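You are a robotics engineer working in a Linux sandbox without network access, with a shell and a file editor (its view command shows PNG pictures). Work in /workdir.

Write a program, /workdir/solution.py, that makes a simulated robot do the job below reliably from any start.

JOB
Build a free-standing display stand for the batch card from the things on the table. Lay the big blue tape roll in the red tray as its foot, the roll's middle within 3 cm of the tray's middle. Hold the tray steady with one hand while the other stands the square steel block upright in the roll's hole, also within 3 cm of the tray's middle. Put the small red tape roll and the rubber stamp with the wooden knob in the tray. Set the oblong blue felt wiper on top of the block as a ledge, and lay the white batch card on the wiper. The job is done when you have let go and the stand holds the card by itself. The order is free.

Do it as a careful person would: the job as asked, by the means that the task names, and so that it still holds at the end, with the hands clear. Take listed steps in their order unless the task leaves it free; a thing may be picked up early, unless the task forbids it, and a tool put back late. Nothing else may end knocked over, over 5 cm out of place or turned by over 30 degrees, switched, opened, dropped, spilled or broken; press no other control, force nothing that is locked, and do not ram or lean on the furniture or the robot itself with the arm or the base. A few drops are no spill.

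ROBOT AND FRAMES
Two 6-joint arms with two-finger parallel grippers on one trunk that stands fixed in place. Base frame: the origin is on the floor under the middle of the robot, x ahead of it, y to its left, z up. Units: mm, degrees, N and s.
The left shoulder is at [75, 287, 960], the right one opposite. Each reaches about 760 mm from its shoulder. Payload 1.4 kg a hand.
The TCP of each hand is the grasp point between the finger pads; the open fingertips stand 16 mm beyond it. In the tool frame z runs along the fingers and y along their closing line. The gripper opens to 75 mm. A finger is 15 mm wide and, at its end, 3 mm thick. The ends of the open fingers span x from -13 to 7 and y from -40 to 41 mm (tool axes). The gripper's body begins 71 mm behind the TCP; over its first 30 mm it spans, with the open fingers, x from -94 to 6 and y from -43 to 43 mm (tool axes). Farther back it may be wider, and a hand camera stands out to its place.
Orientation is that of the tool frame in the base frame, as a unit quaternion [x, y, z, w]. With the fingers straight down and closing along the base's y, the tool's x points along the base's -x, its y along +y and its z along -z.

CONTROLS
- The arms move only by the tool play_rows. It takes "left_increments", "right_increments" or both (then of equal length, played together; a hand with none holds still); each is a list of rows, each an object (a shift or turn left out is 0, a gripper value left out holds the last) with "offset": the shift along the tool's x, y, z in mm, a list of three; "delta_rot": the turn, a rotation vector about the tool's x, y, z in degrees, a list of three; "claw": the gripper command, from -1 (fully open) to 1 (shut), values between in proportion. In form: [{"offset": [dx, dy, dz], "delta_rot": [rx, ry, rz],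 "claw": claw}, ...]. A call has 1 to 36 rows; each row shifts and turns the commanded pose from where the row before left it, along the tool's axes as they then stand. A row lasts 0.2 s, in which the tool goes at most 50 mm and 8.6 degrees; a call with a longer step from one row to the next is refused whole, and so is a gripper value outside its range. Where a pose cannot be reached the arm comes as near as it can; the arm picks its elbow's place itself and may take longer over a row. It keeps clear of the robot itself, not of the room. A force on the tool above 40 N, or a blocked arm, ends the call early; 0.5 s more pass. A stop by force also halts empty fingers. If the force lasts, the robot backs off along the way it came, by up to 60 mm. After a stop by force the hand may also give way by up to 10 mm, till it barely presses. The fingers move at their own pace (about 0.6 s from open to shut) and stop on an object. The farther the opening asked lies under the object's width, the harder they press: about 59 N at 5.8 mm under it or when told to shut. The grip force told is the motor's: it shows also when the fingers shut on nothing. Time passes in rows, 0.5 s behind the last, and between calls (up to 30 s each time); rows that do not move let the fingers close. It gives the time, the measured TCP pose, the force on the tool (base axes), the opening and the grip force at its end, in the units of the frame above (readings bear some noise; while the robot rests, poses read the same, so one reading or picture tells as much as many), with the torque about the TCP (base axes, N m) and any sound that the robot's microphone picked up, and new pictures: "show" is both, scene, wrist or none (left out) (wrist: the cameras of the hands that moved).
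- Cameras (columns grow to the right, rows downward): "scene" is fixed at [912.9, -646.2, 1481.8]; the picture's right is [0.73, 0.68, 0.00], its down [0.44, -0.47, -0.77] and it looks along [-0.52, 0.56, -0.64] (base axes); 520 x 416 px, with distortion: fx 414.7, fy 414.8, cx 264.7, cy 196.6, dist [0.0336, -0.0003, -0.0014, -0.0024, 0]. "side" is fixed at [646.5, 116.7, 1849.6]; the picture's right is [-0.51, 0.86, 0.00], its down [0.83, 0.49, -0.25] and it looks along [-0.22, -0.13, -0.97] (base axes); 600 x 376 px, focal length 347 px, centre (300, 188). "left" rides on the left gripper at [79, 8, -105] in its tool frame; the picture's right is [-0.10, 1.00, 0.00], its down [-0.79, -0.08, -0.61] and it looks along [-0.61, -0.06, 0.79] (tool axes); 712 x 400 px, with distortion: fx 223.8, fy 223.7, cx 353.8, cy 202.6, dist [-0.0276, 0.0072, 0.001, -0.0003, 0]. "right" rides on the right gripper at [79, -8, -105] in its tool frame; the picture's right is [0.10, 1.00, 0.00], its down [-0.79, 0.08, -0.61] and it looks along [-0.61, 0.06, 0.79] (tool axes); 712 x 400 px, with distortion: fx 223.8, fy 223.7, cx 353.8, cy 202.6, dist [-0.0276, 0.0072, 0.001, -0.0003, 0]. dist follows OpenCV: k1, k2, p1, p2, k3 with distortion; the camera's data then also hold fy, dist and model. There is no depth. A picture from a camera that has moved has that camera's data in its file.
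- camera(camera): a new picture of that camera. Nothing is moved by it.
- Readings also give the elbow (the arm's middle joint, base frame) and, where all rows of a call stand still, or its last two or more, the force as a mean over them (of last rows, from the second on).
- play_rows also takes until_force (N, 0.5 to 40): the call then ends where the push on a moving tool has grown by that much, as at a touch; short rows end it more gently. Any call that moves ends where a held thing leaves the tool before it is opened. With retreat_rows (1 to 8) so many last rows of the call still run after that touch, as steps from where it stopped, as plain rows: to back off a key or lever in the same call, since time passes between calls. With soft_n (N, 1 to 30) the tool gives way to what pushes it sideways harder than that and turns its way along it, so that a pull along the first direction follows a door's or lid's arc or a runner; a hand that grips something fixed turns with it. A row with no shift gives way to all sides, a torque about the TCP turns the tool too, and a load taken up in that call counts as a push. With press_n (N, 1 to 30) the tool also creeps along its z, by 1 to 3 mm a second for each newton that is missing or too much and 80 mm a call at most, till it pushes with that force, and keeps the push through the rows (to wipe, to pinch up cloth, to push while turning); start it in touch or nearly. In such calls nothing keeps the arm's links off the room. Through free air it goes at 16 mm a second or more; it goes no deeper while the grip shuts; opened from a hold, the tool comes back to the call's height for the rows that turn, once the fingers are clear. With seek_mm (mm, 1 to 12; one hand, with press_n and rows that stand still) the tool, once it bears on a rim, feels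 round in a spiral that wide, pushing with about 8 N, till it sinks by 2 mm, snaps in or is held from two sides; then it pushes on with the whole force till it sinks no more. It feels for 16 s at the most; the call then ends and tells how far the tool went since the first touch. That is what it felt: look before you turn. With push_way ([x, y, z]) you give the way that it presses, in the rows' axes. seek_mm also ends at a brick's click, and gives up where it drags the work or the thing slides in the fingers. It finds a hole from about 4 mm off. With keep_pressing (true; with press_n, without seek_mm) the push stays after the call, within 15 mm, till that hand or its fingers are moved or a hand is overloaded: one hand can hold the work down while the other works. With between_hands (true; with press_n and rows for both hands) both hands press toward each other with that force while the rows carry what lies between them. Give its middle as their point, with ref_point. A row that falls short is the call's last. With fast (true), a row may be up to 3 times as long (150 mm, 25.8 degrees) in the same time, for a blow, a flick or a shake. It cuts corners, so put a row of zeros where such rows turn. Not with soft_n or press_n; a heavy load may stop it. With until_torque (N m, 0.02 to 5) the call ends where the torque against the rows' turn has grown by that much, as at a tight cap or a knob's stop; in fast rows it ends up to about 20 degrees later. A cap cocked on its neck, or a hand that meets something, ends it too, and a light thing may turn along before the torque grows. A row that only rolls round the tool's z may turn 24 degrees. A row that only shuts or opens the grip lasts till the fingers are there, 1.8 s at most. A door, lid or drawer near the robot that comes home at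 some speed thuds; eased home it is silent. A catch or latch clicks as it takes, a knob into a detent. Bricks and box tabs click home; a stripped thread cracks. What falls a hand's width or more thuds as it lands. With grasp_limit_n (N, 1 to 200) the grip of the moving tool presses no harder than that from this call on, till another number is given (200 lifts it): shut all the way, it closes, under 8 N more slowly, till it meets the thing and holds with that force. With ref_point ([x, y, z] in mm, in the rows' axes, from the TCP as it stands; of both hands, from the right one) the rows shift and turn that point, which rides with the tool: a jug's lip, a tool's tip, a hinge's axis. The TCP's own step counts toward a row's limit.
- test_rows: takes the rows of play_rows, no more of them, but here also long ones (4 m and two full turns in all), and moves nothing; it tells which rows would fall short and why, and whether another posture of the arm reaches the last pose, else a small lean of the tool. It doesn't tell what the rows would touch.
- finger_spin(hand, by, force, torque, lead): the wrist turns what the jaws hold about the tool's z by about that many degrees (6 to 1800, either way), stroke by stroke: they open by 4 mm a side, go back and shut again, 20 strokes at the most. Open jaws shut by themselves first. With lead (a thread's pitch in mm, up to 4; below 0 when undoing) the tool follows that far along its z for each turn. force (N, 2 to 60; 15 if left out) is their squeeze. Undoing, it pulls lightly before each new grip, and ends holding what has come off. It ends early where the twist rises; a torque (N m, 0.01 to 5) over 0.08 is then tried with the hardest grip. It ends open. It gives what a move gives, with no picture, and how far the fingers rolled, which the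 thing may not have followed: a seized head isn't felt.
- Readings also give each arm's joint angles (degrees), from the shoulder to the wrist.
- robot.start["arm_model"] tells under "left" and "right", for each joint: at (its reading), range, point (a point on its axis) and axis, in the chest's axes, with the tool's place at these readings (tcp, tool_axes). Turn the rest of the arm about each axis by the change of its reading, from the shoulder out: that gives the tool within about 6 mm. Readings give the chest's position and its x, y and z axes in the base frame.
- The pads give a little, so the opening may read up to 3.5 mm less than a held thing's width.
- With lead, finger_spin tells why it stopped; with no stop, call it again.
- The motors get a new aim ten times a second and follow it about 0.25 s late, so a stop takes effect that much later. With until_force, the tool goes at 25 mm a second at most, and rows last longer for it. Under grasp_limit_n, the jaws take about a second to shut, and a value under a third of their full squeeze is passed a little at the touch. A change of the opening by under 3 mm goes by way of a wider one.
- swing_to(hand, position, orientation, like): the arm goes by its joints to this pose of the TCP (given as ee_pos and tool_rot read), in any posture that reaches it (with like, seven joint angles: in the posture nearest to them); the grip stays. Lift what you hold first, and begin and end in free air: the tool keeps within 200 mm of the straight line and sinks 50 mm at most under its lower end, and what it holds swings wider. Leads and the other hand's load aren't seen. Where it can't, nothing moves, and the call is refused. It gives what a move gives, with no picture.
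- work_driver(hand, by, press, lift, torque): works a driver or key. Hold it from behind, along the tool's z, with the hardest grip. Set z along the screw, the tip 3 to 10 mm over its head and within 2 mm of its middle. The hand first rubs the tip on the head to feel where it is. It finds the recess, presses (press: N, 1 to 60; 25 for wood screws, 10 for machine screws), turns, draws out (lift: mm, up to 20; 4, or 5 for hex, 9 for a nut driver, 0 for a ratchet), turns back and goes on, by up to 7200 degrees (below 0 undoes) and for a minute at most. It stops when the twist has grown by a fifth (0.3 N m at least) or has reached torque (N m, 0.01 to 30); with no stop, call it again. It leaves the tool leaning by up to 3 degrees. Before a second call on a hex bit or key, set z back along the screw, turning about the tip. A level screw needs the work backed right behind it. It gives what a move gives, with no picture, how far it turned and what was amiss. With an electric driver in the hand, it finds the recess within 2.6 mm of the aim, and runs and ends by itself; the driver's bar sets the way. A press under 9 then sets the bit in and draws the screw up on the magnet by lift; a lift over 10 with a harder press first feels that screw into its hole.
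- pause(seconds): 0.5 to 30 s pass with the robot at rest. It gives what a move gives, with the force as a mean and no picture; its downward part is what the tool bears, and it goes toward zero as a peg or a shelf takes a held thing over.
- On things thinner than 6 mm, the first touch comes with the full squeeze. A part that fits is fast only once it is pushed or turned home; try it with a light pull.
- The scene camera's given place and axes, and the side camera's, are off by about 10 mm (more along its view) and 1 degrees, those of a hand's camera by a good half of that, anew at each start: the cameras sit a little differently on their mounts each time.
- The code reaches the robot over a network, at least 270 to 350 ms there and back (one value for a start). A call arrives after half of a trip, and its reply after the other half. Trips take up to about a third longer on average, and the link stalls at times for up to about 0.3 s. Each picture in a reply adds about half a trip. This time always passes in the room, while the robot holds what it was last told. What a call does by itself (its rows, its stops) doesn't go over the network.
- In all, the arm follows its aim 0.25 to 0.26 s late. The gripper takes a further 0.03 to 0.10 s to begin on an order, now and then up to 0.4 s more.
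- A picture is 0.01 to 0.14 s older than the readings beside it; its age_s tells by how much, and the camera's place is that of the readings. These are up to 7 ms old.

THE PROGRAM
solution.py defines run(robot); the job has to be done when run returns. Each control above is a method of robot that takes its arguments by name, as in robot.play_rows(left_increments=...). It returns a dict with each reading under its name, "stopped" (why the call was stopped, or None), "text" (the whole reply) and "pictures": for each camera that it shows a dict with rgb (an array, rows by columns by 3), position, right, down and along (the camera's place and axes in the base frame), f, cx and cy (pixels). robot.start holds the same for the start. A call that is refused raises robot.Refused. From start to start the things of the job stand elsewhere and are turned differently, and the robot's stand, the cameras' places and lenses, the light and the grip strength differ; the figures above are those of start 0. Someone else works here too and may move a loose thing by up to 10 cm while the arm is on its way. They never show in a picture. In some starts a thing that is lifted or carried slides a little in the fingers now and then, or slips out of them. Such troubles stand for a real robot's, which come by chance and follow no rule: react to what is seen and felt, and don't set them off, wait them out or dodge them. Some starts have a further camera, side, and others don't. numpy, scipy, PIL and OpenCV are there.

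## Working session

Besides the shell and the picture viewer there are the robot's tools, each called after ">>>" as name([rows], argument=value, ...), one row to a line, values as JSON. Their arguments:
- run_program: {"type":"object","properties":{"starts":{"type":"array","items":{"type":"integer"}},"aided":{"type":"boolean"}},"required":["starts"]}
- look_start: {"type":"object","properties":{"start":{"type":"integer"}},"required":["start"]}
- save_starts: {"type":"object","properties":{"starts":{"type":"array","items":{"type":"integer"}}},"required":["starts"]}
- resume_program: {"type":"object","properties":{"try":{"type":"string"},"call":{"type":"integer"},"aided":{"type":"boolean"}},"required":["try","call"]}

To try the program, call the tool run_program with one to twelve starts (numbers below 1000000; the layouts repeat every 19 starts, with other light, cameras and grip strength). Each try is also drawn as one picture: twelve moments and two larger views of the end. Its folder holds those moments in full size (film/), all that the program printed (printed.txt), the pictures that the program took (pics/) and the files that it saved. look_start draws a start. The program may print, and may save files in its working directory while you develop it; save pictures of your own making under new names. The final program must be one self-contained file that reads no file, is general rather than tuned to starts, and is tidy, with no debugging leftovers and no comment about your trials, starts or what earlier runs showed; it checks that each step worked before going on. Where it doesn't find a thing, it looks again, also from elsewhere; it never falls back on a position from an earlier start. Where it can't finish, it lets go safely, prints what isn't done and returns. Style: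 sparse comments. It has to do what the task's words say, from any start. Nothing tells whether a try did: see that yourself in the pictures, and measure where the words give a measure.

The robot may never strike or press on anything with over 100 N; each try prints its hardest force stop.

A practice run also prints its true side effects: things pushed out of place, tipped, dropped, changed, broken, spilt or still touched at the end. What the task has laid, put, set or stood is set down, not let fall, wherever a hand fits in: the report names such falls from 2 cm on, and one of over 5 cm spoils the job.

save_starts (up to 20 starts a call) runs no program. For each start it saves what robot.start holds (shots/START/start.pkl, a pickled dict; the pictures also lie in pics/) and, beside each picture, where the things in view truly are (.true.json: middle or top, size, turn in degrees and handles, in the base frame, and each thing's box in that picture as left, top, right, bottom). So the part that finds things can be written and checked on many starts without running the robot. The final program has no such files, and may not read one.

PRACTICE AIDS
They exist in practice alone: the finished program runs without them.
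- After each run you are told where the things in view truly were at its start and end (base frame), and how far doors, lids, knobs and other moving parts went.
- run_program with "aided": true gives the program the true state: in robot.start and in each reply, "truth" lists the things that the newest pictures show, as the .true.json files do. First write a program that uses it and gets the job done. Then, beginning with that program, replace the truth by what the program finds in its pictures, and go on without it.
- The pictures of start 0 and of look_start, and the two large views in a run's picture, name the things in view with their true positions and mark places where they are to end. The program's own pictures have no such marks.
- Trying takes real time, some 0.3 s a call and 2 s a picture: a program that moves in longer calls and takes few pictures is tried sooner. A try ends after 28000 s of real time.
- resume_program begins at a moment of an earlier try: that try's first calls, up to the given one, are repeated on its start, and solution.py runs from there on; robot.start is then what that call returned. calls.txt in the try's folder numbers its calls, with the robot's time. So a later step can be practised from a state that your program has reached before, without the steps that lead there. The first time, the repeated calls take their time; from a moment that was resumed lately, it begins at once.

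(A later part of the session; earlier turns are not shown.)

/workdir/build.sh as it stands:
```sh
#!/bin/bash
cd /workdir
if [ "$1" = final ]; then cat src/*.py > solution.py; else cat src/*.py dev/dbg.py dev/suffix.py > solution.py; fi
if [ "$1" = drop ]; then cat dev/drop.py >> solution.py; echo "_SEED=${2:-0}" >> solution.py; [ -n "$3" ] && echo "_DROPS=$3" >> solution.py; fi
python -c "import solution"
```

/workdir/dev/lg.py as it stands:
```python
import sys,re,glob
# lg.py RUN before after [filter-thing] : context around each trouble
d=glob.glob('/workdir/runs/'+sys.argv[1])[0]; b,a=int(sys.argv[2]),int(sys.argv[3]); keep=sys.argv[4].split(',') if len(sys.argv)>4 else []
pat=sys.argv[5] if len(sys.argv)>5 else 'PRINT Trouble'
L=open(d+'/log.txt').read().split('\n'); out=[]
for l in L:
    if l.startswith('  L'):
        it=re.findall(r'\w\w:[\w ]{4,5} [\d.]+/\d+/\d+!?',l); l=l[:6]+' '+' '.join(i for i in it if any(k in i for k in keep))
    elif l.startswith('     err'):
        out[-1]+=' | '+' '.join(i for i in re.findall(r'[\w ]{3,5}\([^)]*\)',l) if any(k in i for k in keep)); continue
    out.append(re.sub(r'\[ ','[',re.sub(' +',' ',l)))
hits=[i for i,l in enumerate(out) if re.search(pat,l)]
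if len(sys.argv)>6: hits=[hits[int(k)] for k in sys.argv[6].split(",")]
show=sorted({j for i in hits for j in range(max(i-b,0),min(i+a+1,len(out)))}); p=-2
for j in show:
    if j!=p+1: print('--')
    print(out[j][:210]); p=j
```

```bash
cd /workdir && python dev/lg.py 015_start45 14 3 block,blue "left the tool; the commanded pose is now the measured one$|not seen where"; grep "FIND block" runs/015_start45/log.txt | cut -c1-200
```

```text
--
#55 t133.6 left swing pos [476 19 854] q [-37 29 111 -8 13 -14] lag [-0.1 0. 0.2 0.1 0.2 -0.1] mm [1.4 -0.6 1.6] F [-4 2 -1] gap 40.1 59.9
#56 t134.7 left swing pos [476 19 855] q [-37 29 111 -8 13 -14] lag [-0. 0. 0.3 0.2 0.2 -0.1] mm [1.7 -1.8 2.5] F [-9 7 -3] gap 40.1 60.4
#57 t135.7 left swing pos [478 20 856] q [-37 28 111 -8 13 -14] lag [-0.2 0.1 0.3 0.2 0.2 -0.1] mm [2.8 -0.5 3.3] F [-8 3 -8] gap 40.1 59.7
#58 t136.8 left swing pos [478 19 857] q [-37 28 111 -8 13 -14] lag [-0.1 0.1 0.4 0.5 0.1 -0.1] mm [3.7 -1.9 4.8] F [-7 6 -9] gap 40.1 59.5
#59 t137.9 left swing pos [479 19 860] q [-37 28 110 -8 13 -14] lag [-0.2 -3.7 -2.2 6.9 0.1 -0.1] mm [4.8 -1.8 -26.9] F [4 -2 -16] gap 40.1 60.5
#60 t139.0 left swing pos [478 19 881] q [-37 25 109 -4 13 -14] lag [-0.1 -0.9 -1. 3.2 0.1 -0.1] mm [3.5 -1.9 -5.5] F [0 0 -16] gap 40.1 60.4
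#61 t140.0 left swing pos [478 19 889] q [-37 25 108 -2 13 -14] lag [-0.1 -0.1 0.1 0.9 0.2 -0.1] mm [3. -1.9 2.3] F [-2 0 -14] gap 40.1 59.5
 L23 le:blue 0.67/338/0 le:block 0.71/343/1
>> set_down ['left', 'block', 'blue roll']
 .. best ('left', 'block', 0.3, 'tilt 48', [-44, 58, 56, 14, 0, -2]) 0.0s
#63 t142.1 left swing pos [478 19 892] q [-37 24 108 -2 13 -14] lag [-7.5 32. -58.8 25.2 -12.9 11.9] mm [-46. 175.6 -21.4] F [1 -1 -14] gap 40.1 60.1
#64 t143.2 left swing pos [495 8 984] q [-37 16 105 -2 13 -14] lag [-7.5 39.8 -55.6 26. -13.2 11.9] mm [-29.2 164. 70.8] F [2 0 0] gap 41.6 0.0
#65 t144.4 left swing pos [503 -4 1004] q [-37 16 104 -6 13 -14] lag [-7. 39.8 -54.5 29.5 -13. 11.5] mm [-21.5 152.1 90.9] F [2 0 -2] gap 0.0 46.4
 ODD #65 swing_to stopped (left hand): the held thing left the tool; the commanded pose is now the measured one ['stopped (left hand): the held thing left the tool; the commanded pose is now the measured one']
PRINT Trouble: stopped (left hand): the held thing left the tool; the commanded pose is now the measured one
>> free_hands []
>> let_go ['right']
#66 t146.1 right 3 pos [408 -260 815] q [6 12 137 -4 1 -2] lag [-0.1 -0. -0. -0. 0. -0.1] mm [-0.4 0.6 -0.3] F [-1 1 0] gap 36.2 0.1
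--
#108 t259.6 left swing pos [485 15 891] q [-37 25 110 -7 13 -12] lag [-0.2 0.2 -0.1 0.6 0.4 -0.3] mm [1.6 -0.2 2.3] F [0 1 -16] gap 40.0 59.9
 L37 le:blue 0.04/320/0! le:block 0.79/355/1
>> set_down ['left', 'block', 'blue roll']
 .. best ('left', 'block', 0.1, 'tilt 51', [-42, 57, 60, 10, -13, 9]) 0.0s
#110 t261.8 left swing pos [485 16 898] q [-37 24 109 -6 13 -12] lag [-5. 30.6 -55.6 25.1 -25.3 21.2] mm [-38.3 171.5 -15.9] F [1 0 -16] gap 40.0 59.9
#111 t262.9 left swing pos [479 18 924] q [-37 20 109 -2 12 -12] lag [-4.9 34.7 -55.5 21.3 -25. 21.1] mm [-45.4 174.7 8.7] F [0 1 -14] gap 40.0 60.0
#112 t264.1 left swing pos [490 -20 929] q [-38 25 100 1 7 -8] lag [-3.5 29.3 -46.5 18.3 -20. 16.6] mm [-34.3 136.2 14.1] F [-6 6 -11] gap 40.0 59.9
#113 t265.2 left swing pos [499 -61 931] q [-40 32 89 6 1 -3] lag [-2.4 22.6 -35.2 13.1 -13.4 11.6] mm [-25.4 95.7 16. ] F [-6 4 -12] gap 40.0 59.8
#114 t266.4 left swing pos [503 -102 934] q [-41 39 77 10 -6 3] lag [-1.1 15.9 -23.8 8.6 -6.6 6. ] mm [-20.7 54.2 19.1] F [-11 9 -13] gap 40.0 60.4
#115 t267.6 left swing pos [504 -133 936] q [-42 44 67 15 -12 8] lag [-0.2 10.2 -13.7 4. -0.7 1. ] mm [-20. 23.3 21.4] F [-9 9 -13] gap 40.0 59.9
#116 t268.8 left swing pos [518 -152 918] q [-42 52 58 17 -12 9] lag [0.1 2.9 -4.5 2. -0.2 0.3] mm [-5.7 4.8 4.5] F [-13 13 -13] gap 40.0 59.9
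#117 t269.9 left swing pos [525 -158 911] q [-42 55 54 18 -12 9] lag [0.1 -0.3 -0.3 1.1 -0.2 0.3] mm [1.4 -1.6 -2.7] F [-14 13 -12] gap 40.0 60.5
 L38 le:blue 0.12/443/0! le:block 0.82/356/0
 L39 sc:blue 0.12/143/0! sc:block 0.62/72/1 si:blue 0.14/104/0! ri:blue 0.09/331/0! ri:block 0.56/107/1
PRINT Trouble: the blue roll is not seen where it was
>> free_hands []
>> put_back ['left']
#122 t273.8 left swing pos [525 -159 911] q [-42 55 54 18 -12 9] lag [-0. -0.3 0.5 -0.4 0.1 -0.1] mm [0.3 -0.2 -0.2] F [-14 12 -13] gap 40.0 60.4
FIND block new [(2.2, [476, 30, 780], 0), (2.11, [476, 30, 780], 0), (0.07, [482, 51, 780], 0), (-0.66, [361, 226, 780], 0)] 8.4s
FIND block new [(2.37, [484, 24, 780], 0), (2.35, [484, 24, 779], 1), (2.28, [484, 24, 779], 0), (2.06, [484, 24, 779], 0)] 58.1s
FIND block new [(1.93, [487, 21, 780], 1), (1.85, [487, 22, 780], 0), (1.74, [487, 22, 780], 0), (1.6, [487, 23, 779], 0)] 52.5s
```

```bash
cd /workdir && cp -r src old/src_v4 && ./build.sh drop 1 "['block']"
```

```text
(no output)
```

>>> run_program(starts=[57,58,59,60,61,63,65,66,67,72], aided=true)

```text
start 57: the program ran to its end; ended at 547 s after 250 calls; force stops 0; side effects: none; picture: runs/016_start57/film.png
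truly, at the start (base frame, mm): masking tape middle [611.0, -241.0, 792.0], turned -179.0 degrees; reject tray middle [560.0, 13.0, 805.0], turned -82.0 degrees; height gauge block middle [588.0, 223.0, 825.0], turned 178.0 degrees; insulating tape middle [644.0, 359.0, 789.0], turned -70.0 degrees; rubber stamp middle [483.0, -458.0, 819.0], turned -151.0 degrees; felt wiper middle [423.0, -301.0, 801.0], turned -92.0 degrees; batch card middle [460.0, 290.0, 811.0], turned -90.0 degrees; main switch middle [475.0, -707.0, 852.0], turned to 0.0 degrees (shut -90.0, open 0.0); thermal paste tub middle [460.0, 290.0, 795.0], turned -90.0 degrees; feed start button middle [450.0, -780.0, 847.0], slid to -0.0 (shut 0.0, open 5.0); feed stop button middle [450.0, -840.0, 847.0], slid to -0.0 (shut 0.0, open 5.0)
truly, at the end (base frame, mm): masking tape middle [563.0, 15.0, 796.0], turned -170.0 degrees; reject tray middle [560.0, 14.0, 805.0], turned -82.0 degrees; height gauge block middle [566.0, 12.0, 829.0], turned 148.0 degrees; insulating tape middle [587.0, 113.0, 793.0], turned -122.0 degrees; rubber stamp middle [551.0, -98.0, 823.0], turned -101.0 degrees; felt wiper middle [566.0, 16.0, 896.0], turned -141.0 degrees; batch card middle [564.0, 13.0, 918.0], turned -97.0 degrees; thermal paste tub middle [460.0, 290.0, 795.0], turned -90.0 degrees; main switch middle [475.0, -707.0, 852.0], turned to 0.0 degrees (shut -90.0, open 0.0)
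truly, parts that move: main switch turns from -90 (shut) to 0 (open) degrees: 0 at the start, 0 to 0 on the way, 0 at the end; feed start button slides from 0 (shut) to 5 (open) mm: -0 at the start, -0 to -0 on the way, -0 at the end; feed stop button slides from 0 (shut) to 5 (open) mm: -0 at the start, -0 to -0 on the way, -0 at the end; pusher back button slides from 0 (shut) to 5 (open) mm: -0 at the start, -0 to -0 on the way, -0 at the end; stack press button slides from 0 (shut) to 5 (open) mm: -0 at the start, -0 to -0 on the way, -0 at the end; cell call button slides from 0 (shut) to 5 (open) mm: -0 at the start, -0 to -0 on the way, -0 at the end; clamp switch turns from -45 (shut) to 45 (open) degrees: -45 at the start, -45 to -45 on the way, -45 at the end; feed speed switch turns from -45 (shut) to 45 (open) degrees: -45 at the start, -45 to -45 on the way, -45 at the end
DROP block [612. 129. 854.]
Trouble: let fall on purpose
The stand holds the card.

start 58: the program ran to its end; ended at 505 s after 205 calls; force stops 0; side effects: end block tipped; end block was dropped, not set down; height gauge block was let fall 9 cm into its place; picture: runs/016_start58/film.png
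truly, at the start (base frame, mm): masking tape middle [664.0, -271.0, 792.0], turned 107.0 degrees; reject tray middle [526.0, 3.0, 805.0], turned 84.0 degrees; height gauge block middle [645.0, 343.0, 825.0], turned 36.0 degrees; insulating tape middle [730.0, 404.0, 789.0], turned 55.0 degrees; rubber stamp middle [562.0, -434.0, 819.0], turned 45.0 degrees; felt wiper middle [505.0, -271.0, 801.0], turned -8.0 degrees; batch card middle [510.0, 290.0, 811.0], turned -90.0 degrees; thermal paste tub middle [510.0, 290.0, 795.0], turned -90.0 degrees; main switch middle [525.0, -707.0, 852.0], turned to 0.0 degrees (shut -90.0, open 0.0); feed start button middle [500.0, -780.0, 847.0], slid to -0.0 (shut 0.0, open 5.0)
truly, at the end (base frame, mm): masking tape middle [526.0, 4.0, 796.0], turned 99.0 degrees; reject tray middle [526.0, 2.0, 805.0], turned 84.0 degrees; height gauge block middle [679.0, 255.0, 800.0], turned -21.0 degrees; insulating tape middle [502.0, -110.0, 793.0], turned 19.0 degrees; rubber stamp middle [499.0, 116.0, 823.0], turned 105.0 degrees; felt wiper middle [505.0, -271.0, 801.0], turned -8.0 degrees; batch card middle [510.0, 290.0, 811.0], turned -90.0 degrees; thermal paste tub middle [510.0, 290.0, 795.0], turned -90.0 degrees; main switch middle [525.0, -707.0, 852.0], turned to 0.0 degrees (shut -90.0, open 0.0)
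truly, parts that move: main switch turns from -90 (shut) to 0 (open) degrees: 0 at the start, 0 to 0 on the way, 0 at the end; feed start button slides from 0 (shut) to 5 (open) mm: -0 at the start, -0 to -0 on the way, -0 at the end; pusher back button slides from 0 (shut) to 5 (open) mm: -0 at the start, -0 to -0 on the way, -0 at the end; stack press button slides from 0 (shut) to 5 (open) mm: -0 at the start, -0 to -0 on the way, -0 at the end; cell call button slides from 0 (shut) to 5 (open) mm: -0 at the start, -0 to -0 on the way, -0 at the end; clamp switch turns from -45 (shut) to 45 (open) degrees: -45 at the start, -45 to -45 on the way, -45 at the end; feed speed switch turns from -45 (shut) to 45 (open) degrees: -45 at the start, -45 to -45 on the way, -45 at the end; feed stop button slides from 0 (shut) to 5 (open) mm: -0 at the start, -0 to -0 on the way, -0 at the end
DROP block [689. 331. 872.]
Trouble: let fall on purpose
There is no way to take the block.
Trouble: not in place: block, wiper, card
There is no way to take the block.
Trouble: not in place: block, wiper, card
There is no way to take the block.
Trouble: not in place: block, wiper, card
There is no way to take the block.
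Trouble: not in place: block, wiper, card
Not done: block, wiper, card

start 59: the program ran to its end; ended at 539 s after 240 calls; force stops 0; side effects: none; picture: runs/016_start59/film.png
truly, at the start (base frame, mm): masking tape middle [582.0, -204.0, 792.0], turned 76.0 degrees; reject tray middle [557.0, 23.0, 805.0], turned 17.0 degrees; height gauge block middle [659.0, 215.0, 825.0], turned -162.0 degrees; insulating tape middle [584.0, 295.0, 789.0], turned 72.0 degrees; rubber stamp middle [537.0, -365.0, 819.0], turned -119.0 degrees; felt wiper middle [464.0, -203.0, 801.0], turned -89.0 degrees; batch card middle [460.0, 290.0, 811.0], turned -90.0 degrees; thermal paste tub middle [460.0, 290.0, 795.0], turned -90.0 degrees; main switch middle [475.0, -707.0, 852.0], turned to 0.0 degrees (shut -90.0, open 0.0); feed start button middle [450.0, -780.0, 847.0], slid to -0.0 (shut 0.0, open 5.0)
truly, at the end (base frame, mm): masking tape middle [559.0, 26.0, 796.0], turned 89.0 degrees; reject tray middle [558.0, 24.0, 805.0], turned 17.0 degrees; height gauge block middle [559.0, 26.0, 829.0], turned 142.0 degrees; insulating tape middle [455.0, 31.0, 793.0], turned 29.0 degrees; rubber stamp middle [469.0, -43.0, 823.0], turned -73.0 degrees; felt wiper middle [558.0, 28.0, 896.0], turned -138.0 degrees; batch card middle [559.0, 30.0, 918.0], turned -93.0 degrees; thermal paste tub middle [460.0, 290.0, 795.0], turned -90.0 degrees; main switch middle [475.0, -707.0, 852.0], turned to 0.0 degrees (shut -90.0, open 0.0)
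truly, parts that move: main switch turns from -90 (shut) to 0 (open) degrees: 0 at the start, 0 to 0 on the way, 0 at the end; feed start button slides from 0 (shut) to 5 (open) mm: -0 at the start, -0 to -0 on the way, -0 at the end; pusher back button slides from 0 (shut) to 5 (open) mm: -0 at the start, -0 to -0 on the way, -0 at the end; stack press button slides from 0 (shut) to 5 (open) mm: -0 at the start, -0 to -0 on the way, -0 at the end; cell call button slides from 0 (shut) to 5 (open) mm: -0 at the start, -0 to -0 on the way, -0 at the end; clamp switch turns from -45 (shut) to 45 (open) degrees: -45 at the start, -45 to -45 on the way, -45 at the end; feed speed switch turns from -45 (shut) to 45 (open) degrees: -45 at the start, -45 to -45 on the way, -45 at the end; feed stop button slides from 0 (shut) to 5 (open) mm: -0 at the start, -0 to -0 on the way, -0 at the end
DROP block [580.  56. 842.]
Trouble: let fall on purpose
The stand holds the card.

start 60: the program ran to its end; ended at 472 s after 195 calls; force stops 0; side effects: end block tipped; end block was dropped, not set down; height gauge block was let fall 5 cm into its place; picture: runs/016_start60/film.png
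truly, at the start (base frame, mm): masking tape middle [555.0, -407.0, 792.0], turned -98.0 degrees; reject tray middle [465.0, -44.0, 805.0], turned 3.0 degrees; height gauge block middle [624.0, 128.0, 825.0], turned 178.0 degrees; insulating tape middle [540.0, 291.0, 789.0], turned -177.0 degrees; rubber stamp middle [527.0, -506.0, 819.0], turned -165.0 degrees; felt wiper middle [380.0, -351.0, 801.0], turned 56.0 degrees; batch card middle [410.0, 190.0, 811.0], turned -90.0 degrees; thermal paste tub middle [410.0, 190.0, 795.0], turned -90.0 degrees
truly, at the end (base frame, mm): masking tape middle [454.0, -57.0, 796.0], turned -13.0 degrees; reject tray middle [464.0, -41.0, 805.0], turned 3.0 degrees; height gauge block middle [523.0, 15.0, 827.0], turned 158.0 degrees; insulating tape middle [356.0, -8.0, 793.0], turned 147.0 degrees; rubber stamp middle [577.0, -74.0, 823.0], turned -108.0 degrees; felt wiper middle [380.0, -351.0, 801.0], turned 56.0 degrees; batch card middle [410.0, 190.0, 811.0], turned -90.0 degrees; thermal paste tub middle [410.0, 190.0, 795.0], turned -90.0 degrees; busbar middle [525.0, 563.0, 787.0], turned -87.0 degrees; mica board middle [415.0, 690.0, 781.0], turned -88.0 degrees; busbar middle [525.0, 619.0, 787.0], turned -93.0 degrees; busbar middle [573.0, 563.0, 787.0], turned -91.0 degrees; busbar tray middle [550.0, 620.0, 790.0], turned -90.0 degrees; busbar middle [573.0, 619.0, 787.0], turned -94.0 degrees; busbar middle [525.0, 675.0, 787.0], turned -94.0 degrees; pusher back button middle [660.0, -430.0, 832.0], slid to -0.0 (shut 0.0, open 5.0)
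truly, parts that move: pusher back button slides from 0 (shut) to 5 (open) mm: -0 at the start, -0 to -0 on the way, -0 at the end; stack press button slides from 0 (shut) to 5 (open) mm: -0 at the start, -0 to -0 on the way, -0 at the end; cell call button slides from 0 (shut) to 5 (open) mm: -0 at the start, -0 to -0 on the way, -0 at the end; clamp switch turns from -45 (shut) to 45 (open) degrees: -45 at the start, -45 to -45 on the way, -45 at the end; main switch turns from -90 (shut) to 0 (open) degrees: 0 at the start, 0 to 0 on the way, 0 at the end; stack pusher slides from 90 (shut) to -500 (open) mm: 0 at the start, 0 to 0 on the way, 0 at the end; middle cupboard left door turns from 0 (shut) to 110 (open) degrees: 0 at the start, 0 to 0 on the way, 0 at the end; feed start button slides from 0 (shut) to 5 (open) mm: -0 at the start, -0 to -0 on the way, -0 at the end
DROP block [495.  -6. 840.]
Trouble: let fall on purpose
There is no way to take the block.
Trouble: not in place: blue roll, block, wiper, card
There is no way to take the block.
Trouble: not in place: blue roll, block, wiper, card
There is no way to take the block.
Trouble: not in place: blue roll, block, wiper, card
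There is no way to take the block.
Trouble: not in place: blue roll, block, wiper, card
Not done: blue roll, block, wiper, card

start 61: the program ran to its end; ended at 716 s after 326 calls; force stops 0; side effects: none; picture: runs/016_start61/film.png
truly, at the start (base frame, mm): masking tape middle [538.0, -339.0, 792.0], turned -158.0 degrees; reject tray middle [479.0, 30.0, 805.0], turned 158.0 degrees; height gauge block middle [526.0, 283.0, 825.0], turned -17.0 degrees; insulating tape middle [510.0, 397.0, 789.0], turned -175.0 degrees; rubber stamp middle [413.0, -453.0, 819.0], turned 169.0 degrees; felt wiper middle [397.0, -305.0, 801.0], turned 166.0 degrees; batch card middle [410.0, 290.0, 811.0], turned -90.0 degrees; thermal paste tub middle [410.0, 290.0, 795.0], turned -90.0 degrees; main switch middle [425.0, -707.0, 852.0], turned to 0.0 degrees (shut -90.0, open 0.0); feed start button middle [400.0, -780.0, 847.0], slid to -0.0 (shut 0.0, open 5.0); feed stop button middle [400.0, -840.0, 847.0], slid to -0.0 (shut 0.0, open 5.0); clamp switch middle [660.0, -508.0, 838.0], turned to -45.0 degrees (shut -45.0, open 45.0); feed speed switch middle [480.0, -820.0, 853.0], turned to -45.0 degrees (shut -45.0, open 45.0); cell call button middle [660.0, -440.0, 832.0], slid to -0.0 (shut 0.0, open 5.0)
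truly, at the end (base frame, mm): masking tape middle [478.0, 35.0, 796.0], turned -109.0 degrees; reject tray middle [480.0, 31.0, 805.0], turned 159.0 degrees; height gauge block middle [481.0, 46.0, 829.0], turned 67.0 degrees; insulating tape middle [388.0, 91.0, 793.0], turned 136.0 degrees; rubber stamp middle [565.0, -44.0, 823.0], turned -152.0 degrees; felt wiper middle [479.0, 47.0, 896.0], turned -137.0 degrees; batch card middle [477.0, 45.0, 918.0], turned -123.0 degrees; thermal paste tub middle [410.0, 290.0, 795.0], turned -90.0 degrees; main switch middle [425.0, -707.0, 852.0], turned to 0.0 degrees (shut -90.0, open 0.0); busbar middle [525.0, 663.0, 787.0], turned -87.0 degrees; stack press button middle [660.0, -385.0, 832.0], slid to -0.0 (shut 0.0, open 5.0); cell call button middle [660.0, -440.0, 832.0], slid to -0.0 (shut 0.0, open 5.0); pusher back button middle [660.0, -330.0, 832.0], slid to -0.0 (shut 0.0, open 5.0)
truly, parts that move: main switch turns from -90 (shut) to 0 (open) degrees: 0 at the start, 0 to 0 on the way, 0 at the end; feed start button slides from 0 (shut) to 5 (open) mm: -0 at the start, -0 to -0 on the way, -0 at the end; feed stop button slides from 0 (shut) to 5 (open) mm: -0 at the start, -0 to -0 on the way, -0 at the end; clamp switch turns from -45 (shut) to 45 (open) degrees: -45 at the start, -45 to -45 on the way, -45 at the end; feed speed switch turns from -45 (shut) to 45 (open) degrees: -45 at the start, -45 to -45 on the way, -45 at the end; cell call button slides from 0 (shut) to 5 (open) mm: -0 at the start, -0 to -0 on the way, -0 at the end; pusher back button slides from 0 (shut) to 5 (open) mm: -0 at the start, -0 to -0 on the way, -0 at the end; stack press button slides from 0 (shut) to 5 (open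) mm: -0 at the start, -0 to -0 on the way, -0 at the end
DROP block [558. 225. 844.]
Trouble: let fall on purpose
Trouble: the block has moved
Trouble: the right hand has fallen short
The stand holds the card.

start 63: the program ran to its end; ended at 432 s after 166 calls; force stops 0; side effects: reject tray tipped; end block tipped; reject tray was pushed out of place; reject tray is still touched; tape is still touched; end block was dropped, not set down; picture: runs/016_start63/film.png
truly, at the start (base frame, mm): masking tape middle [558.0, -415.0, 792.0], turned -6.0 degrees; reject tray middle [475.0, -152.0, 805.0], turned 25.0 degrees; height gauge block middle [503.0, 50.0, 825.0], turned -147.0 degrees; insulating tape middle [519.0, 300.0, 789.0], turned 140.0 degrees; rubber stamp middle [439.0, -477.0, 819.0], turned -14.0 degrees; felt wiper middle [398.0, -371.0, 801.0], turned 160.0 degrees; batch card middle [410.0, 190.0, 811.0], turned -90.0 degrees; thermal paste tub middle [410.0, 190.0, 795.0], turned -90.0 degrees; main switch middle [425.0, -807.0, 852.0], turned to 0.0 degrees (shut -90.0, open 0.0); feed start button middle [400.0, -880.0, 847.0], slid to -0.0 (shut 0.0, open 5.0)
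truly, at the end (base frame, mm): masking tape middle [392.0, -178.0, 941.0], turned -1.0 degrees; reject tray middle [410.0, -128.0, 917.0], turned 17.0 degrees; height gauge block middle [503.0, -40.0, 831.0], turned -163.0 degrees; insulating tape middle [519.0, 300.0, 789.0], turned 140.0 degrees; rubber stamp middle [439.0, -477.0, 819.0], turned -14.0 degrees; felt wiper middle [398.0, -371.0, 801.0], turned 160.0 degrees; batch card middle [410.0, 190.0, 811.0], turned -90.0 degrees; thermal paste tub middle [410.0, 190.0, 795.0], turned -90.0 degrees; pusher back button middle [660.0, -430.0, 832.0], slid to -0.0 (shut 0.0, open 5.0); stack press button middle [660.0, -485.0, 832.0], slid to -0.0 (shut 0.0, open 5.0); busbar middle [525.0, 563.0, 787.0], turned -87.0 degrees; mica board middle [415.0, 690.0, 781.0], turned -88.0 degrees; busbar middle [525.0, 619.0, 787.0], turned -93.0 degrees; busbar middle [573.0, 563.0, 787.0], turned -91.0 degrees; cell call button middle [660.0, -540.0, 832.0], slid to -0.0 (shut 0.0, open 5.0); busbar tray middle [550.0, 620.0, 790.0], turned -90.0 degrees
truly, parts that move: main switch turns from -90 (shut) to 0 (open) degrees: 0 at the start, 0 to 0 on the way, 0 at the end; feed start button slides from 0 (shut) to 5 (open) mm: -0 at the start, -0 to -0 on the way, -0 at the end; pusher back button slides from 0 (shut) to 5 (open) mm: -0 at the start, -0 to -0 on the way, -0 at the end; stack press button slides from 0 (shut) to 5 (open) mm: -0 at the start, -0 to -0 on the way, -0 at the end; cell call button slides from 0 (shut) to 5 (open) mm: -0 at the start, -0 to -0 on the way, -0 at the end; clamp switch turns from -45 (shut) to 45 (open) degrees: -45 at the start, -45 to -45 on the way, -45 at the end; middle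 cupboard right door turns from 0 (shut) to 110 (open) degrees: 0 at the start, 0 to 0 on the way, 0 at the end; stack pusher slides from 90 (shut) to -500 (open) mm: 0 at the start, 0 to 0 on the way, 0 at the end
DROP block [523. -87. 861.]
Trouble: let fall on purpose
Trouble: the tray is not seen where it was
Trouble: the tray is not seen where it was
Trouble: the right hand has no free way
Trouble: the right hand has no free way
Trouble: the right hand has no free way
Trouble: the right hand has no free way
Trouble: the right hand has no free way
Not done: blue roll, block, red roll, stamp, wiper, card

start 65: the program ran to its end; ended at 523 s after 239 calls; force stops 0; side effects: end block was dropped, not set down; height gauge block was let fall 7 cm into its place; picture: runs/016_start65/film.png
truly, at the start (base frame, mm): masking tape middle [586.0, -395.0, 792.0], turned 167.0 degrees; reject tray middle [542.0, -71.0, 805.0], turned 160.0 degrees; height gauge block middle [619.0, 189.0, 825.0], turned -39.0 degrees; insulating tape middle [561.0, 421.0, 789.0], turned -54.0 degrees; rubber stamp middle [421.0, -436.0, 819.0], turned -105.0 degrees; felt wiper middle [445.0, -299.0, 801.0], turned 13.0 degrees; batch card middle [460.0, 240.0, 811.0], turned -90.0 degrees; thermal paste tub middle [460.0, 240.0, 795.0], turned -90.0 degrees; main switch middle [475.0, -757.0, 852.0], turned to 0.0 degrees (shut -90.0, open 0.0); feed start button middle [450.0, -830.0, 847.0], slid to -0.0 (shut 0.0, open 5.0)
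truly, at the end (base frame, mm): masking tape middle [534.0, -68.0, 796.0], turned -138.0 degrees; reject tray middle [543.0, -71.0, 805.0], turned 160.0 degrees; height gauge block middle [532.0, -69.0, 829.0], turned -54.0 degrees; insulating tape middle [450.0, -12.0, 793.0], turned -115.0 degrees; rubber stamp middle [621.0, -139.0, 823.0], turned -61.0 degrees; felt wiper middle [533.0, -68.0, 896.0], turned 26.0 degrees; batch card middle [531.0, -69.0, 918.0], turned -109.0 degrees; thermal paste tub middle [460.0, 240.0, 795.0], turned -90.0 degrees; busbar middle [575.0, 613.0, 787.0], turned -87.0 degrees; mica board middle [465.0, 740.0, 781.0], turned -88.0 degrees
truly, parts that move: main switch turns from -90 (shut) to 0 (open) degrees: 0 at the start, 0 to 0 on the way, 0 at the end; feed start button slides from 0 (shut) to 5 (open) mm: -0 at the start, -0 to -0 on the way, -0 at the end; pusher back button slides from 0 (shut) to 5 (open) mm: -0 at the start, -0 to -0 on the way, -0 at the end; stack press button slides from 0 (shut) to 5 (open) mm: -0 at the start, -0 to -0 on the way, -0 at the end; cell call button slides from 0 (shut) to 5 (open) mm: -0 at the start, -0 to -0 on the way, -0 at the end; clamp switch turns from -45 (shut) to 45 (open) degrees: -45 at the start, -45 to -45 on the way, -45 at the end; middle cupboard right door turns from 0 (shut) to 110 (open) degrees: 0 at the start, 0 to 0 on the way, 0 at the end; feed speed switch turns from -45 (shut) to 45 (open) degrees: -45 at the start, -45 to -45 on the way, -45 at the end
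DROP block [540. -77. 859.]
Trouble: let fall on purpose
The stand holds the card.

start 66: the program ran to its end; ended at 517 s after 201 calls; force stops 0; side effects: end block tipped; end block was dropped, not set down; height gauge block was let fall 7 cm into its place; picture: runs/016_start66/film.png
truly, at the start (base frame, mm): masking tape middle [611.0, -321.0, 792.0], turned -21.0 degrees; reject tray middle [604.0, -62.0, 805.0], turned 87.0 degrees; height gauge block middle [555.0, 315.0, 825.0], turned 112.0 degrees; insulating tape middle [690.0, 389.0, 789.0], turned -119.0 degrees; rubber stamp middle [453.0, -511.0, 819.0], turned -82.0 degrees; felt wiper middle [441.0, -320.0, 801.0], turned -145.0 degrees; batch card middle [460.0, 240.0, 811.0], turned -90.0 degrees; thermal paste tub middle [460.0, 240.0, 795.0], turned -90.0 degrees; main switch middle [475.0, -757.0, 852.0], turned to 0.0 degrees (shut -90.0, open 0.0); feed start button middle [450.0, -830.0, 847.0], slid to -0.0 (shut 0.0, open 5.0)
truly, at the end (base frame, mm): masking tape middle [635.0, -36.0, 796.0], turned -21.0 degrees; reject tray middle [604.0, -62.0, 805.0], turned 87.0 degrees; height gauge block middle [645.0, -34.0, 821.0], turned 99.0 degrees; insulating tape middle [575.0, 49.0, 793.0], turned -109.0 degrees; rubber stamp middle [574.0, -169.0, 823.0], turned -25.0 degrees; felt wiper middle [441.0, -320.0, 801.0], turned -145.0 degrees; batch card middle [460.0, 240.0, 811.0], turned -90.0 degrees; thermal paste tub middle [460.0, 240.0, 795.0], turned -90.0 degrees; busbar middle [575.0, 613.0, 787.0], turned -87.0 degrees
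truly, parts that move: main switch turns from -90 (shut) to 0 (open) degrees: 0 at the start, 0 to 0 on the way, 0 at the end; feed start button slides from 0 (shut) to 5 (open) mm: -0 at the start, -0 to -0 on the way, -0 at the end; pusher back button slides from 0 (shut) to 5 (open) mm: -0 at the start, -0 to -0 on the way, -0 at the end; stack press button slides from 0 (shut) to 5 (open) mm: -0 at the start, -0 to -0 on the way, -0 at the end; cell call button slides from 0 (shut) to 5 (open) mm: -0 at the start, -0 to -0 on the way, -0 at the end; clamp switch turns from -45 (shut) to 45 (open) degrees: -45 at the start, -45 to -45 on the way, -45 at the end; feed speed switch turns from -45 (shut) to 45 (open) degrees: -45 at the start, -45 to -45 on the way, -45 at the end; middle cupboard right door turns from 0 (shut) to 110 (open) degrees: 0 at the start, 0 to 0 on the way, 0 at the end
DROP block [590. -56. 857.]
Trouble: let fall on purpose
There is no way to take the block.
Trouble: the red roll is not seen where it was
There is no way to take the block.
Trouble: not in place: blue roll, block, wiper, card
There is no way to take the block.
Trouble: not in place: blue roll, block, wiper, card
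There is no way to take the block.
Trouble: not in place: blue roll, block, wiper, card
Not done: blue roll, block, wiper, card

start 67: the program ran to its end; ended at 543 s after 251 calls; force stops 0; side effects: none; picture: runs/016_start67/film.png
truly, at the start (base frame, mm): masking tape middle [521.0, -396.0, 792.0], turned 91.0 degrees; reject tray middle [543.0, -87.0, 805.0], turned 104.0 degrees; height gauge block middle [506.0, 134.0, 825.0], turned -72.0 degrees; insulating tape middle [650.0, 302.0, 789.0], turned -68.0 degrees; rubber stamp middle [383.0, -571.0, 819.0], turned 125.0 degrees; felt wiper middle [379.0, -351.0, 801.0], turned 60.0 degrees; batch card middle [410.0, 190.0, 811.0], turned -90.0 degrees; thermal paste tub middle [410.0, 190.0, 795.0], turned -90.0 degrees; main switch middle [425.0, -807.0, 852.0], turned to 0.0 degrees (shut -90.0, open 0.0)
truly, at the end (base frame, mm): masking tape middle [544.0, -86.0, 796.0], turned 134.0 degrees; reject tray middle [542.0, -87.0, 805.0], turned 104.0 degrees; height gauge block middle [545.0, -84.0, 829.0], turned -152.0 degrees; insulating tape middle [559.0, 14.0, 793.0], turned -94.0 degrees; rubber stamp middle [533.0, -200.0, 823.0], turned -168.0 degrees; felt wiper middle [549.0, -86.0, 896.0], turned 20.0 degrees; batch card middle [550.0, -86.0, 918.0], turned -90.0 degrees; thermal paste tub middle [410.0, 190.0, 795.0], turned -90.0 degrees; busbar middle [525.0, 563.0, 787.0], turned -87.0 degrees; mica board middle [415.0, 690.0, 781.0], turned -88.0 degrees; busbar middle [525.0, 619.0, 787.0], turned -93.0 degrees; busbar middle [573.0, 563.0, 787.0], turned -91.0 degrees; busbar tray middle [550.0, 620.0, 790.0], turned -90.0 degrees; pusher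 back button middle [660.0, -430.0, 832.0], slid to -0.0 (shut 0.0, open 5.0); busbar middle [525.0, 675.0, 787.0], turned -94.0 degrees; busbar middle [573.0, 619.0, 787.0], turned -94.0 degrees
truly, parts that move: main switch turns from -90 (shut) to 0 (open) degrees: 0 at the start, 0 to 0 on the way, 0 at the end; pusher back button slides from 0 (shut) to 5 (open) mm: -0 at the start, -0 to -0 on the way, -0 at the end; stack press button slides from 0 (shut) to 5 (open) mm: -0 at the start, -0 to -0 on the way, -0 at the end; cell call button slides from 0 (shut) to 5 (open) mm: -0 at the start, -0 to -0 on the way, -0 at the end; clamp switch turns from -45 (shut) to 45 (open) degrees: -45 at the start, -45 to -45 on the way, -45 at the end; middle cupboard right door turns from 0 (shut) to 110 (open) degrees: 0 at the start, 0 to 0 on the way, 0 at the end; stack pusher slides from 90 (shut) to -500 (open) mm: 0 at the start, 0 to 0 on the way, 0 at the end; middle cupboard left door turns from 0 (shut) to 110 (open) degrees: 0 at the start, 0 to 0 on the way, 0 at the end
DROP block [553. -84. 830.]
Trouble: let fall on purpose
The stand holds the card.

start 72: the program ran to its end; ended at 675 s after 334 calls; force stops 0; side effects: none; picture: runs/016_start72/film.png
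truly, at the start (base frame, mm): masking tape middle [547.0, -291.0, 792.0], turned -168.0 degrees; reject tray middle [505.0, -70.0, 805.0], turned -2.0 degrees; height gauge block middle [547.0, 230.0, 825.0], turned -19.0 degrees; insulating tape middle [467.0, 436.0, 789.0], turned 38.0 degrees; rubber stamp middle [512.0, -393.0, 819.0], turned 11.0 degrees; felt wiper middle [393.0, -278.0, 801.0], turned 143.0 degrees; batch card middle [410.0, 290.0, 811.0], turned -90.0 degrees; thermal paste tub middle [410.0, 290.0, 795.0], turned -90.0 degrees; main switch middle [425.0, -707.0, 852.0], turned to 0.0 degrees (shut -90.0, open 0.0); feed start button middle [400.0, -780.0, 847.0], slid to -0.0 (shut 0.0, open 5.0); feed stop button middle [400.0, -840.0, 847.0], slid to -0.0 (shut 0.0, open 5.0); feed speed switch middle [480.0, -820.0, 853.0], turned to -45.0 degrees (shut -45.0, open 45.0); clamp switch middle [660.0, -508.0, 838.0], turned to -45.0 degrees (shut -45.0, open 45.0); cell call button middle [660.0, -440.0, 832.0], slid to -0.0 (shut 0.0, open 5.0)
truly, at the end (base frame, mm): masking tape middle [507.0, -70.0, 796.0], turned -166.0 degrees; reject tray middle [505.0, -70.0, 805.0], turned -2.0 degrees; height gauge block middle [510.0, -71.0, 829.0], turned 39.0 degrees; insulating tape middle [410.0, -30.0, 793.0], turned -35.0 degrees; rubber stamp middle [398.0, -107.0, 823.0], turned 59.0 degrees; felt wiper middle [510.0, -71.0, 896.0], turned -151.0 degrees; batch card middle [510.0, -72.0, 918.0], turned -96.0 degrees; thermal paste tub middle [410.0, 290.0, 795.0], turned -90.0 degrees; main switch middle [425.0, -707.0, 852.0], turned to 0.0 degrees (shut -90.0, open 0.0); busbar middle [525.0, 663.0, 787.0], turned -87.0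 degrees; stack press button middle [660.0, -385.0, 832.0], slid to -0.0 (shut 0.0, open 5.0); cell call button middle [660.0, -440.0, 832.0], slid to -0.0 (shut 0.0, open 5.0); pusher back button middle [660.0, -330.0, 832.0], slid to -0.0 (shut 0.0, open 5.0); feed start button middle [400.0, -780.0, 847.0], slid to -0.0 (shut 0.0, open 5.0); clamp switch middle [660.0, -508.0, 838.0], turned to -45.0 degrees (shut -45.0, open 45.0)
truly, parts that move: main switch turns from -90 (shut) to 0 (open) degrees: 0 at the start, 0 to 0 on the way, 0 at the end; feed start button slides from 0 (shut) to 5 (open) mm: -0 at the start, -0 to -0 on the way, -0 at the end; feed stop button slides from 0 (shut) to 5 (open) mm: -0 at the start, -0 to -0 on the way, -0 at the end; feed speed switch turns from -45 (shut) to 45 (open) degrees: -45 at the start, -45 to -45 on the way, -45 at the end; clamp switch turns from -45 (shut) to 45 (open) degrees: -45 at the start, -45 to -45 on the way, -45 at the end; cell call button slides from 0 (shut) to 5 (open) mm: -0 at the start, -0 to -0 on the way, -0 at the end; stack pusher slides from 90 (shut) to -500 (open) mm: 0 at the start, 0 to 0 on the way, 0 at the end; pusher back button slides from 0 (shut) to 5 (open) mm: -0 at the start, -0 to -0 on the way, -0 at the end
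DROP block [588. 178. 832.]
Trouble: let fall on purpose
Trouble: the block has moved
The stand holds the card.
```

```bash
cd /workdir && python dev/lg.py 016_start63 1 16 tray,blue,block "PRINT DROP"; grep -n ">>\|PRINT\|FIND tray\|FIND blo\|FIND blue" runs/016_start63/log.txt | sed -n '14,50p' | cut -c1-150
```

```text
--
#77 t169.0 left swing pos [500 -46 934] q [-29 33 115 -52 -32 0] lag [-0.1 -0.4 0.1 -1.5 -1.2 -0.4] mm [2.5 2.8 -8.2] F [0 -2 -9] gap 39.9 59.9
PRINT DROP block [523. -87. 861.]
#78 t170.8 left 4 pos [510 -54 1028] q [-29 30 113 -66 -33 0] lag [0. 2.9 2. 14. 1. -0. ] mm [10.1 -8.7 93.9] F [-1 -1 -1] gap 74.8 0.1
#79 t172.7 left 3 pos [508 -54 1032] q [-29 30 113 -66 -33 -1] lag [-0.1 2.9 2.1 14.8 1.6 0.8] mm [8.8 -9.2 97.4] F [-1 0 -1] gap 0.0 46.1
PRINT Trouble: let fall on purpose
>> free_hands []
>> free ['left']
#80 t179.7 left 28 pos [264 405 1011] q [27 -11 107 73 -6 28] lag [-0.4 0.2 0.1 0.5 0.9 -0.4] mm [2.5 0.5 1.3] F [0 -1 -2] gap 0.0 45.9
#81 t180.7 left swing pos [261 405 1011] q [27 -11 107 73 -6 27] lag [-0.3 0.2 0.1 -0.1 0.2 -0.3] mm [-0.5 0.8 1.3] F [-1 -2 -2] gap 0.0 46.3
>> free ['right']
>> let_go ['right']
#82 t182.3 right 3 pos [407 -291 823] q [-1 15 128 13 11 -25] lag [-0.1 -0.1 0.1 0. 0.2 -0.1] mm [0.3 0.3 -0.1] F [-2 0 2] gap 35.9 0.0
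#83 t185.6 right 12 pos [392 -297 881] q [-2 5 123 28 12 -25] lag [-0.2 -0.8 -0.2 0.1 0.6 -0.8] mm [-2. 0.1 -5.3] F [0 1 -2] gap 35.9 0.0
#84 t186.6 right swing pos [394 -297 885] q [-2 4 123 28 12 -26] lag [-0.2 0. -0.2 0.1 0.4 -0.3] mm [-0.8 0.3 -0.9] F [1 0 -2] gap 35.9 0.2
#85 t190.1 right 11 pos [263 -395 1010] q [-24 -12 107 73 5 -24] lag [-0.1 -0. 0. -0.2 0. 0. ] mm [-0.4 0.5 0.1] F [0 0 -2] gap 35.9 0.0
>> free ['left']
>> build []
>> survey []
92:>> transfer ['block', 'blue roll']
98:>> grasp ['right', 'tray']
111:>> pick ['left', 'block']
112:>> grasp ['left', 'block']
137:>> set_down ['left', 'block', 'blue roll']
152:PRINT DROP block [523. -87. 861.]
155:PRINT Trouble: let fall on purpose
156:>> free_hands []
157:>> free ['left']
160:>> free ['right']
161:>> let_go ['right']
166:>> free ['left']
167:>> build []
168:>> survey []
191:FIND tray was 3.98 [] 0.2s
192:FIND blue roll was -2.79 [(4.29, [455, -209, 784], 1), (4.28, [455, -209, 784], 0), (4.24, [455, -209, 784], 1), (4.21, [455, -209, 784], 1)] 40.2
198:FIND block new [(1.77, [511, -94, 797], 44), (1.73, [510, -94, 797], 44), (1.59, [510, -95, 797], 44), (0.06, [510, -92, 799], 43)] 75.4s
201:>> transfer ['blue roll', 'tray']
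204:>> pick ['right', 'blue roll']
205:>> grasp ['right', 'blue roll']
222:>> set_down ['right', 'blue roll', 'tray']
229:PRINT Trouble: the tray is not seen where it was
230:>> free_hands []
231:>> free ['left']
232:>> free ['right']
233:>> put_back ['right']
240:>> let_go ['right']
244:>> free ['left']
245:>> build []
246:>> survey []
269:FIND tray was 3.44 [] 0.1s
270:FIND blue roll new [(3.07, [443, -204, 784], 1), (3.06, [443, -204, 784], 1), (3.05, [443, -204, 784], 1), (3.04, [443, -204, 784], 0)] 29.1s
276:FIND block was 1.56 [] 0.1s
279:>> transfer ['blue roll', 'tray']
282:>> pick ['right', 'blue roll']
283:>> grasp ['right', 'blue roll']
300:>> set_down ['right', 'blue roll', 'tray']
```

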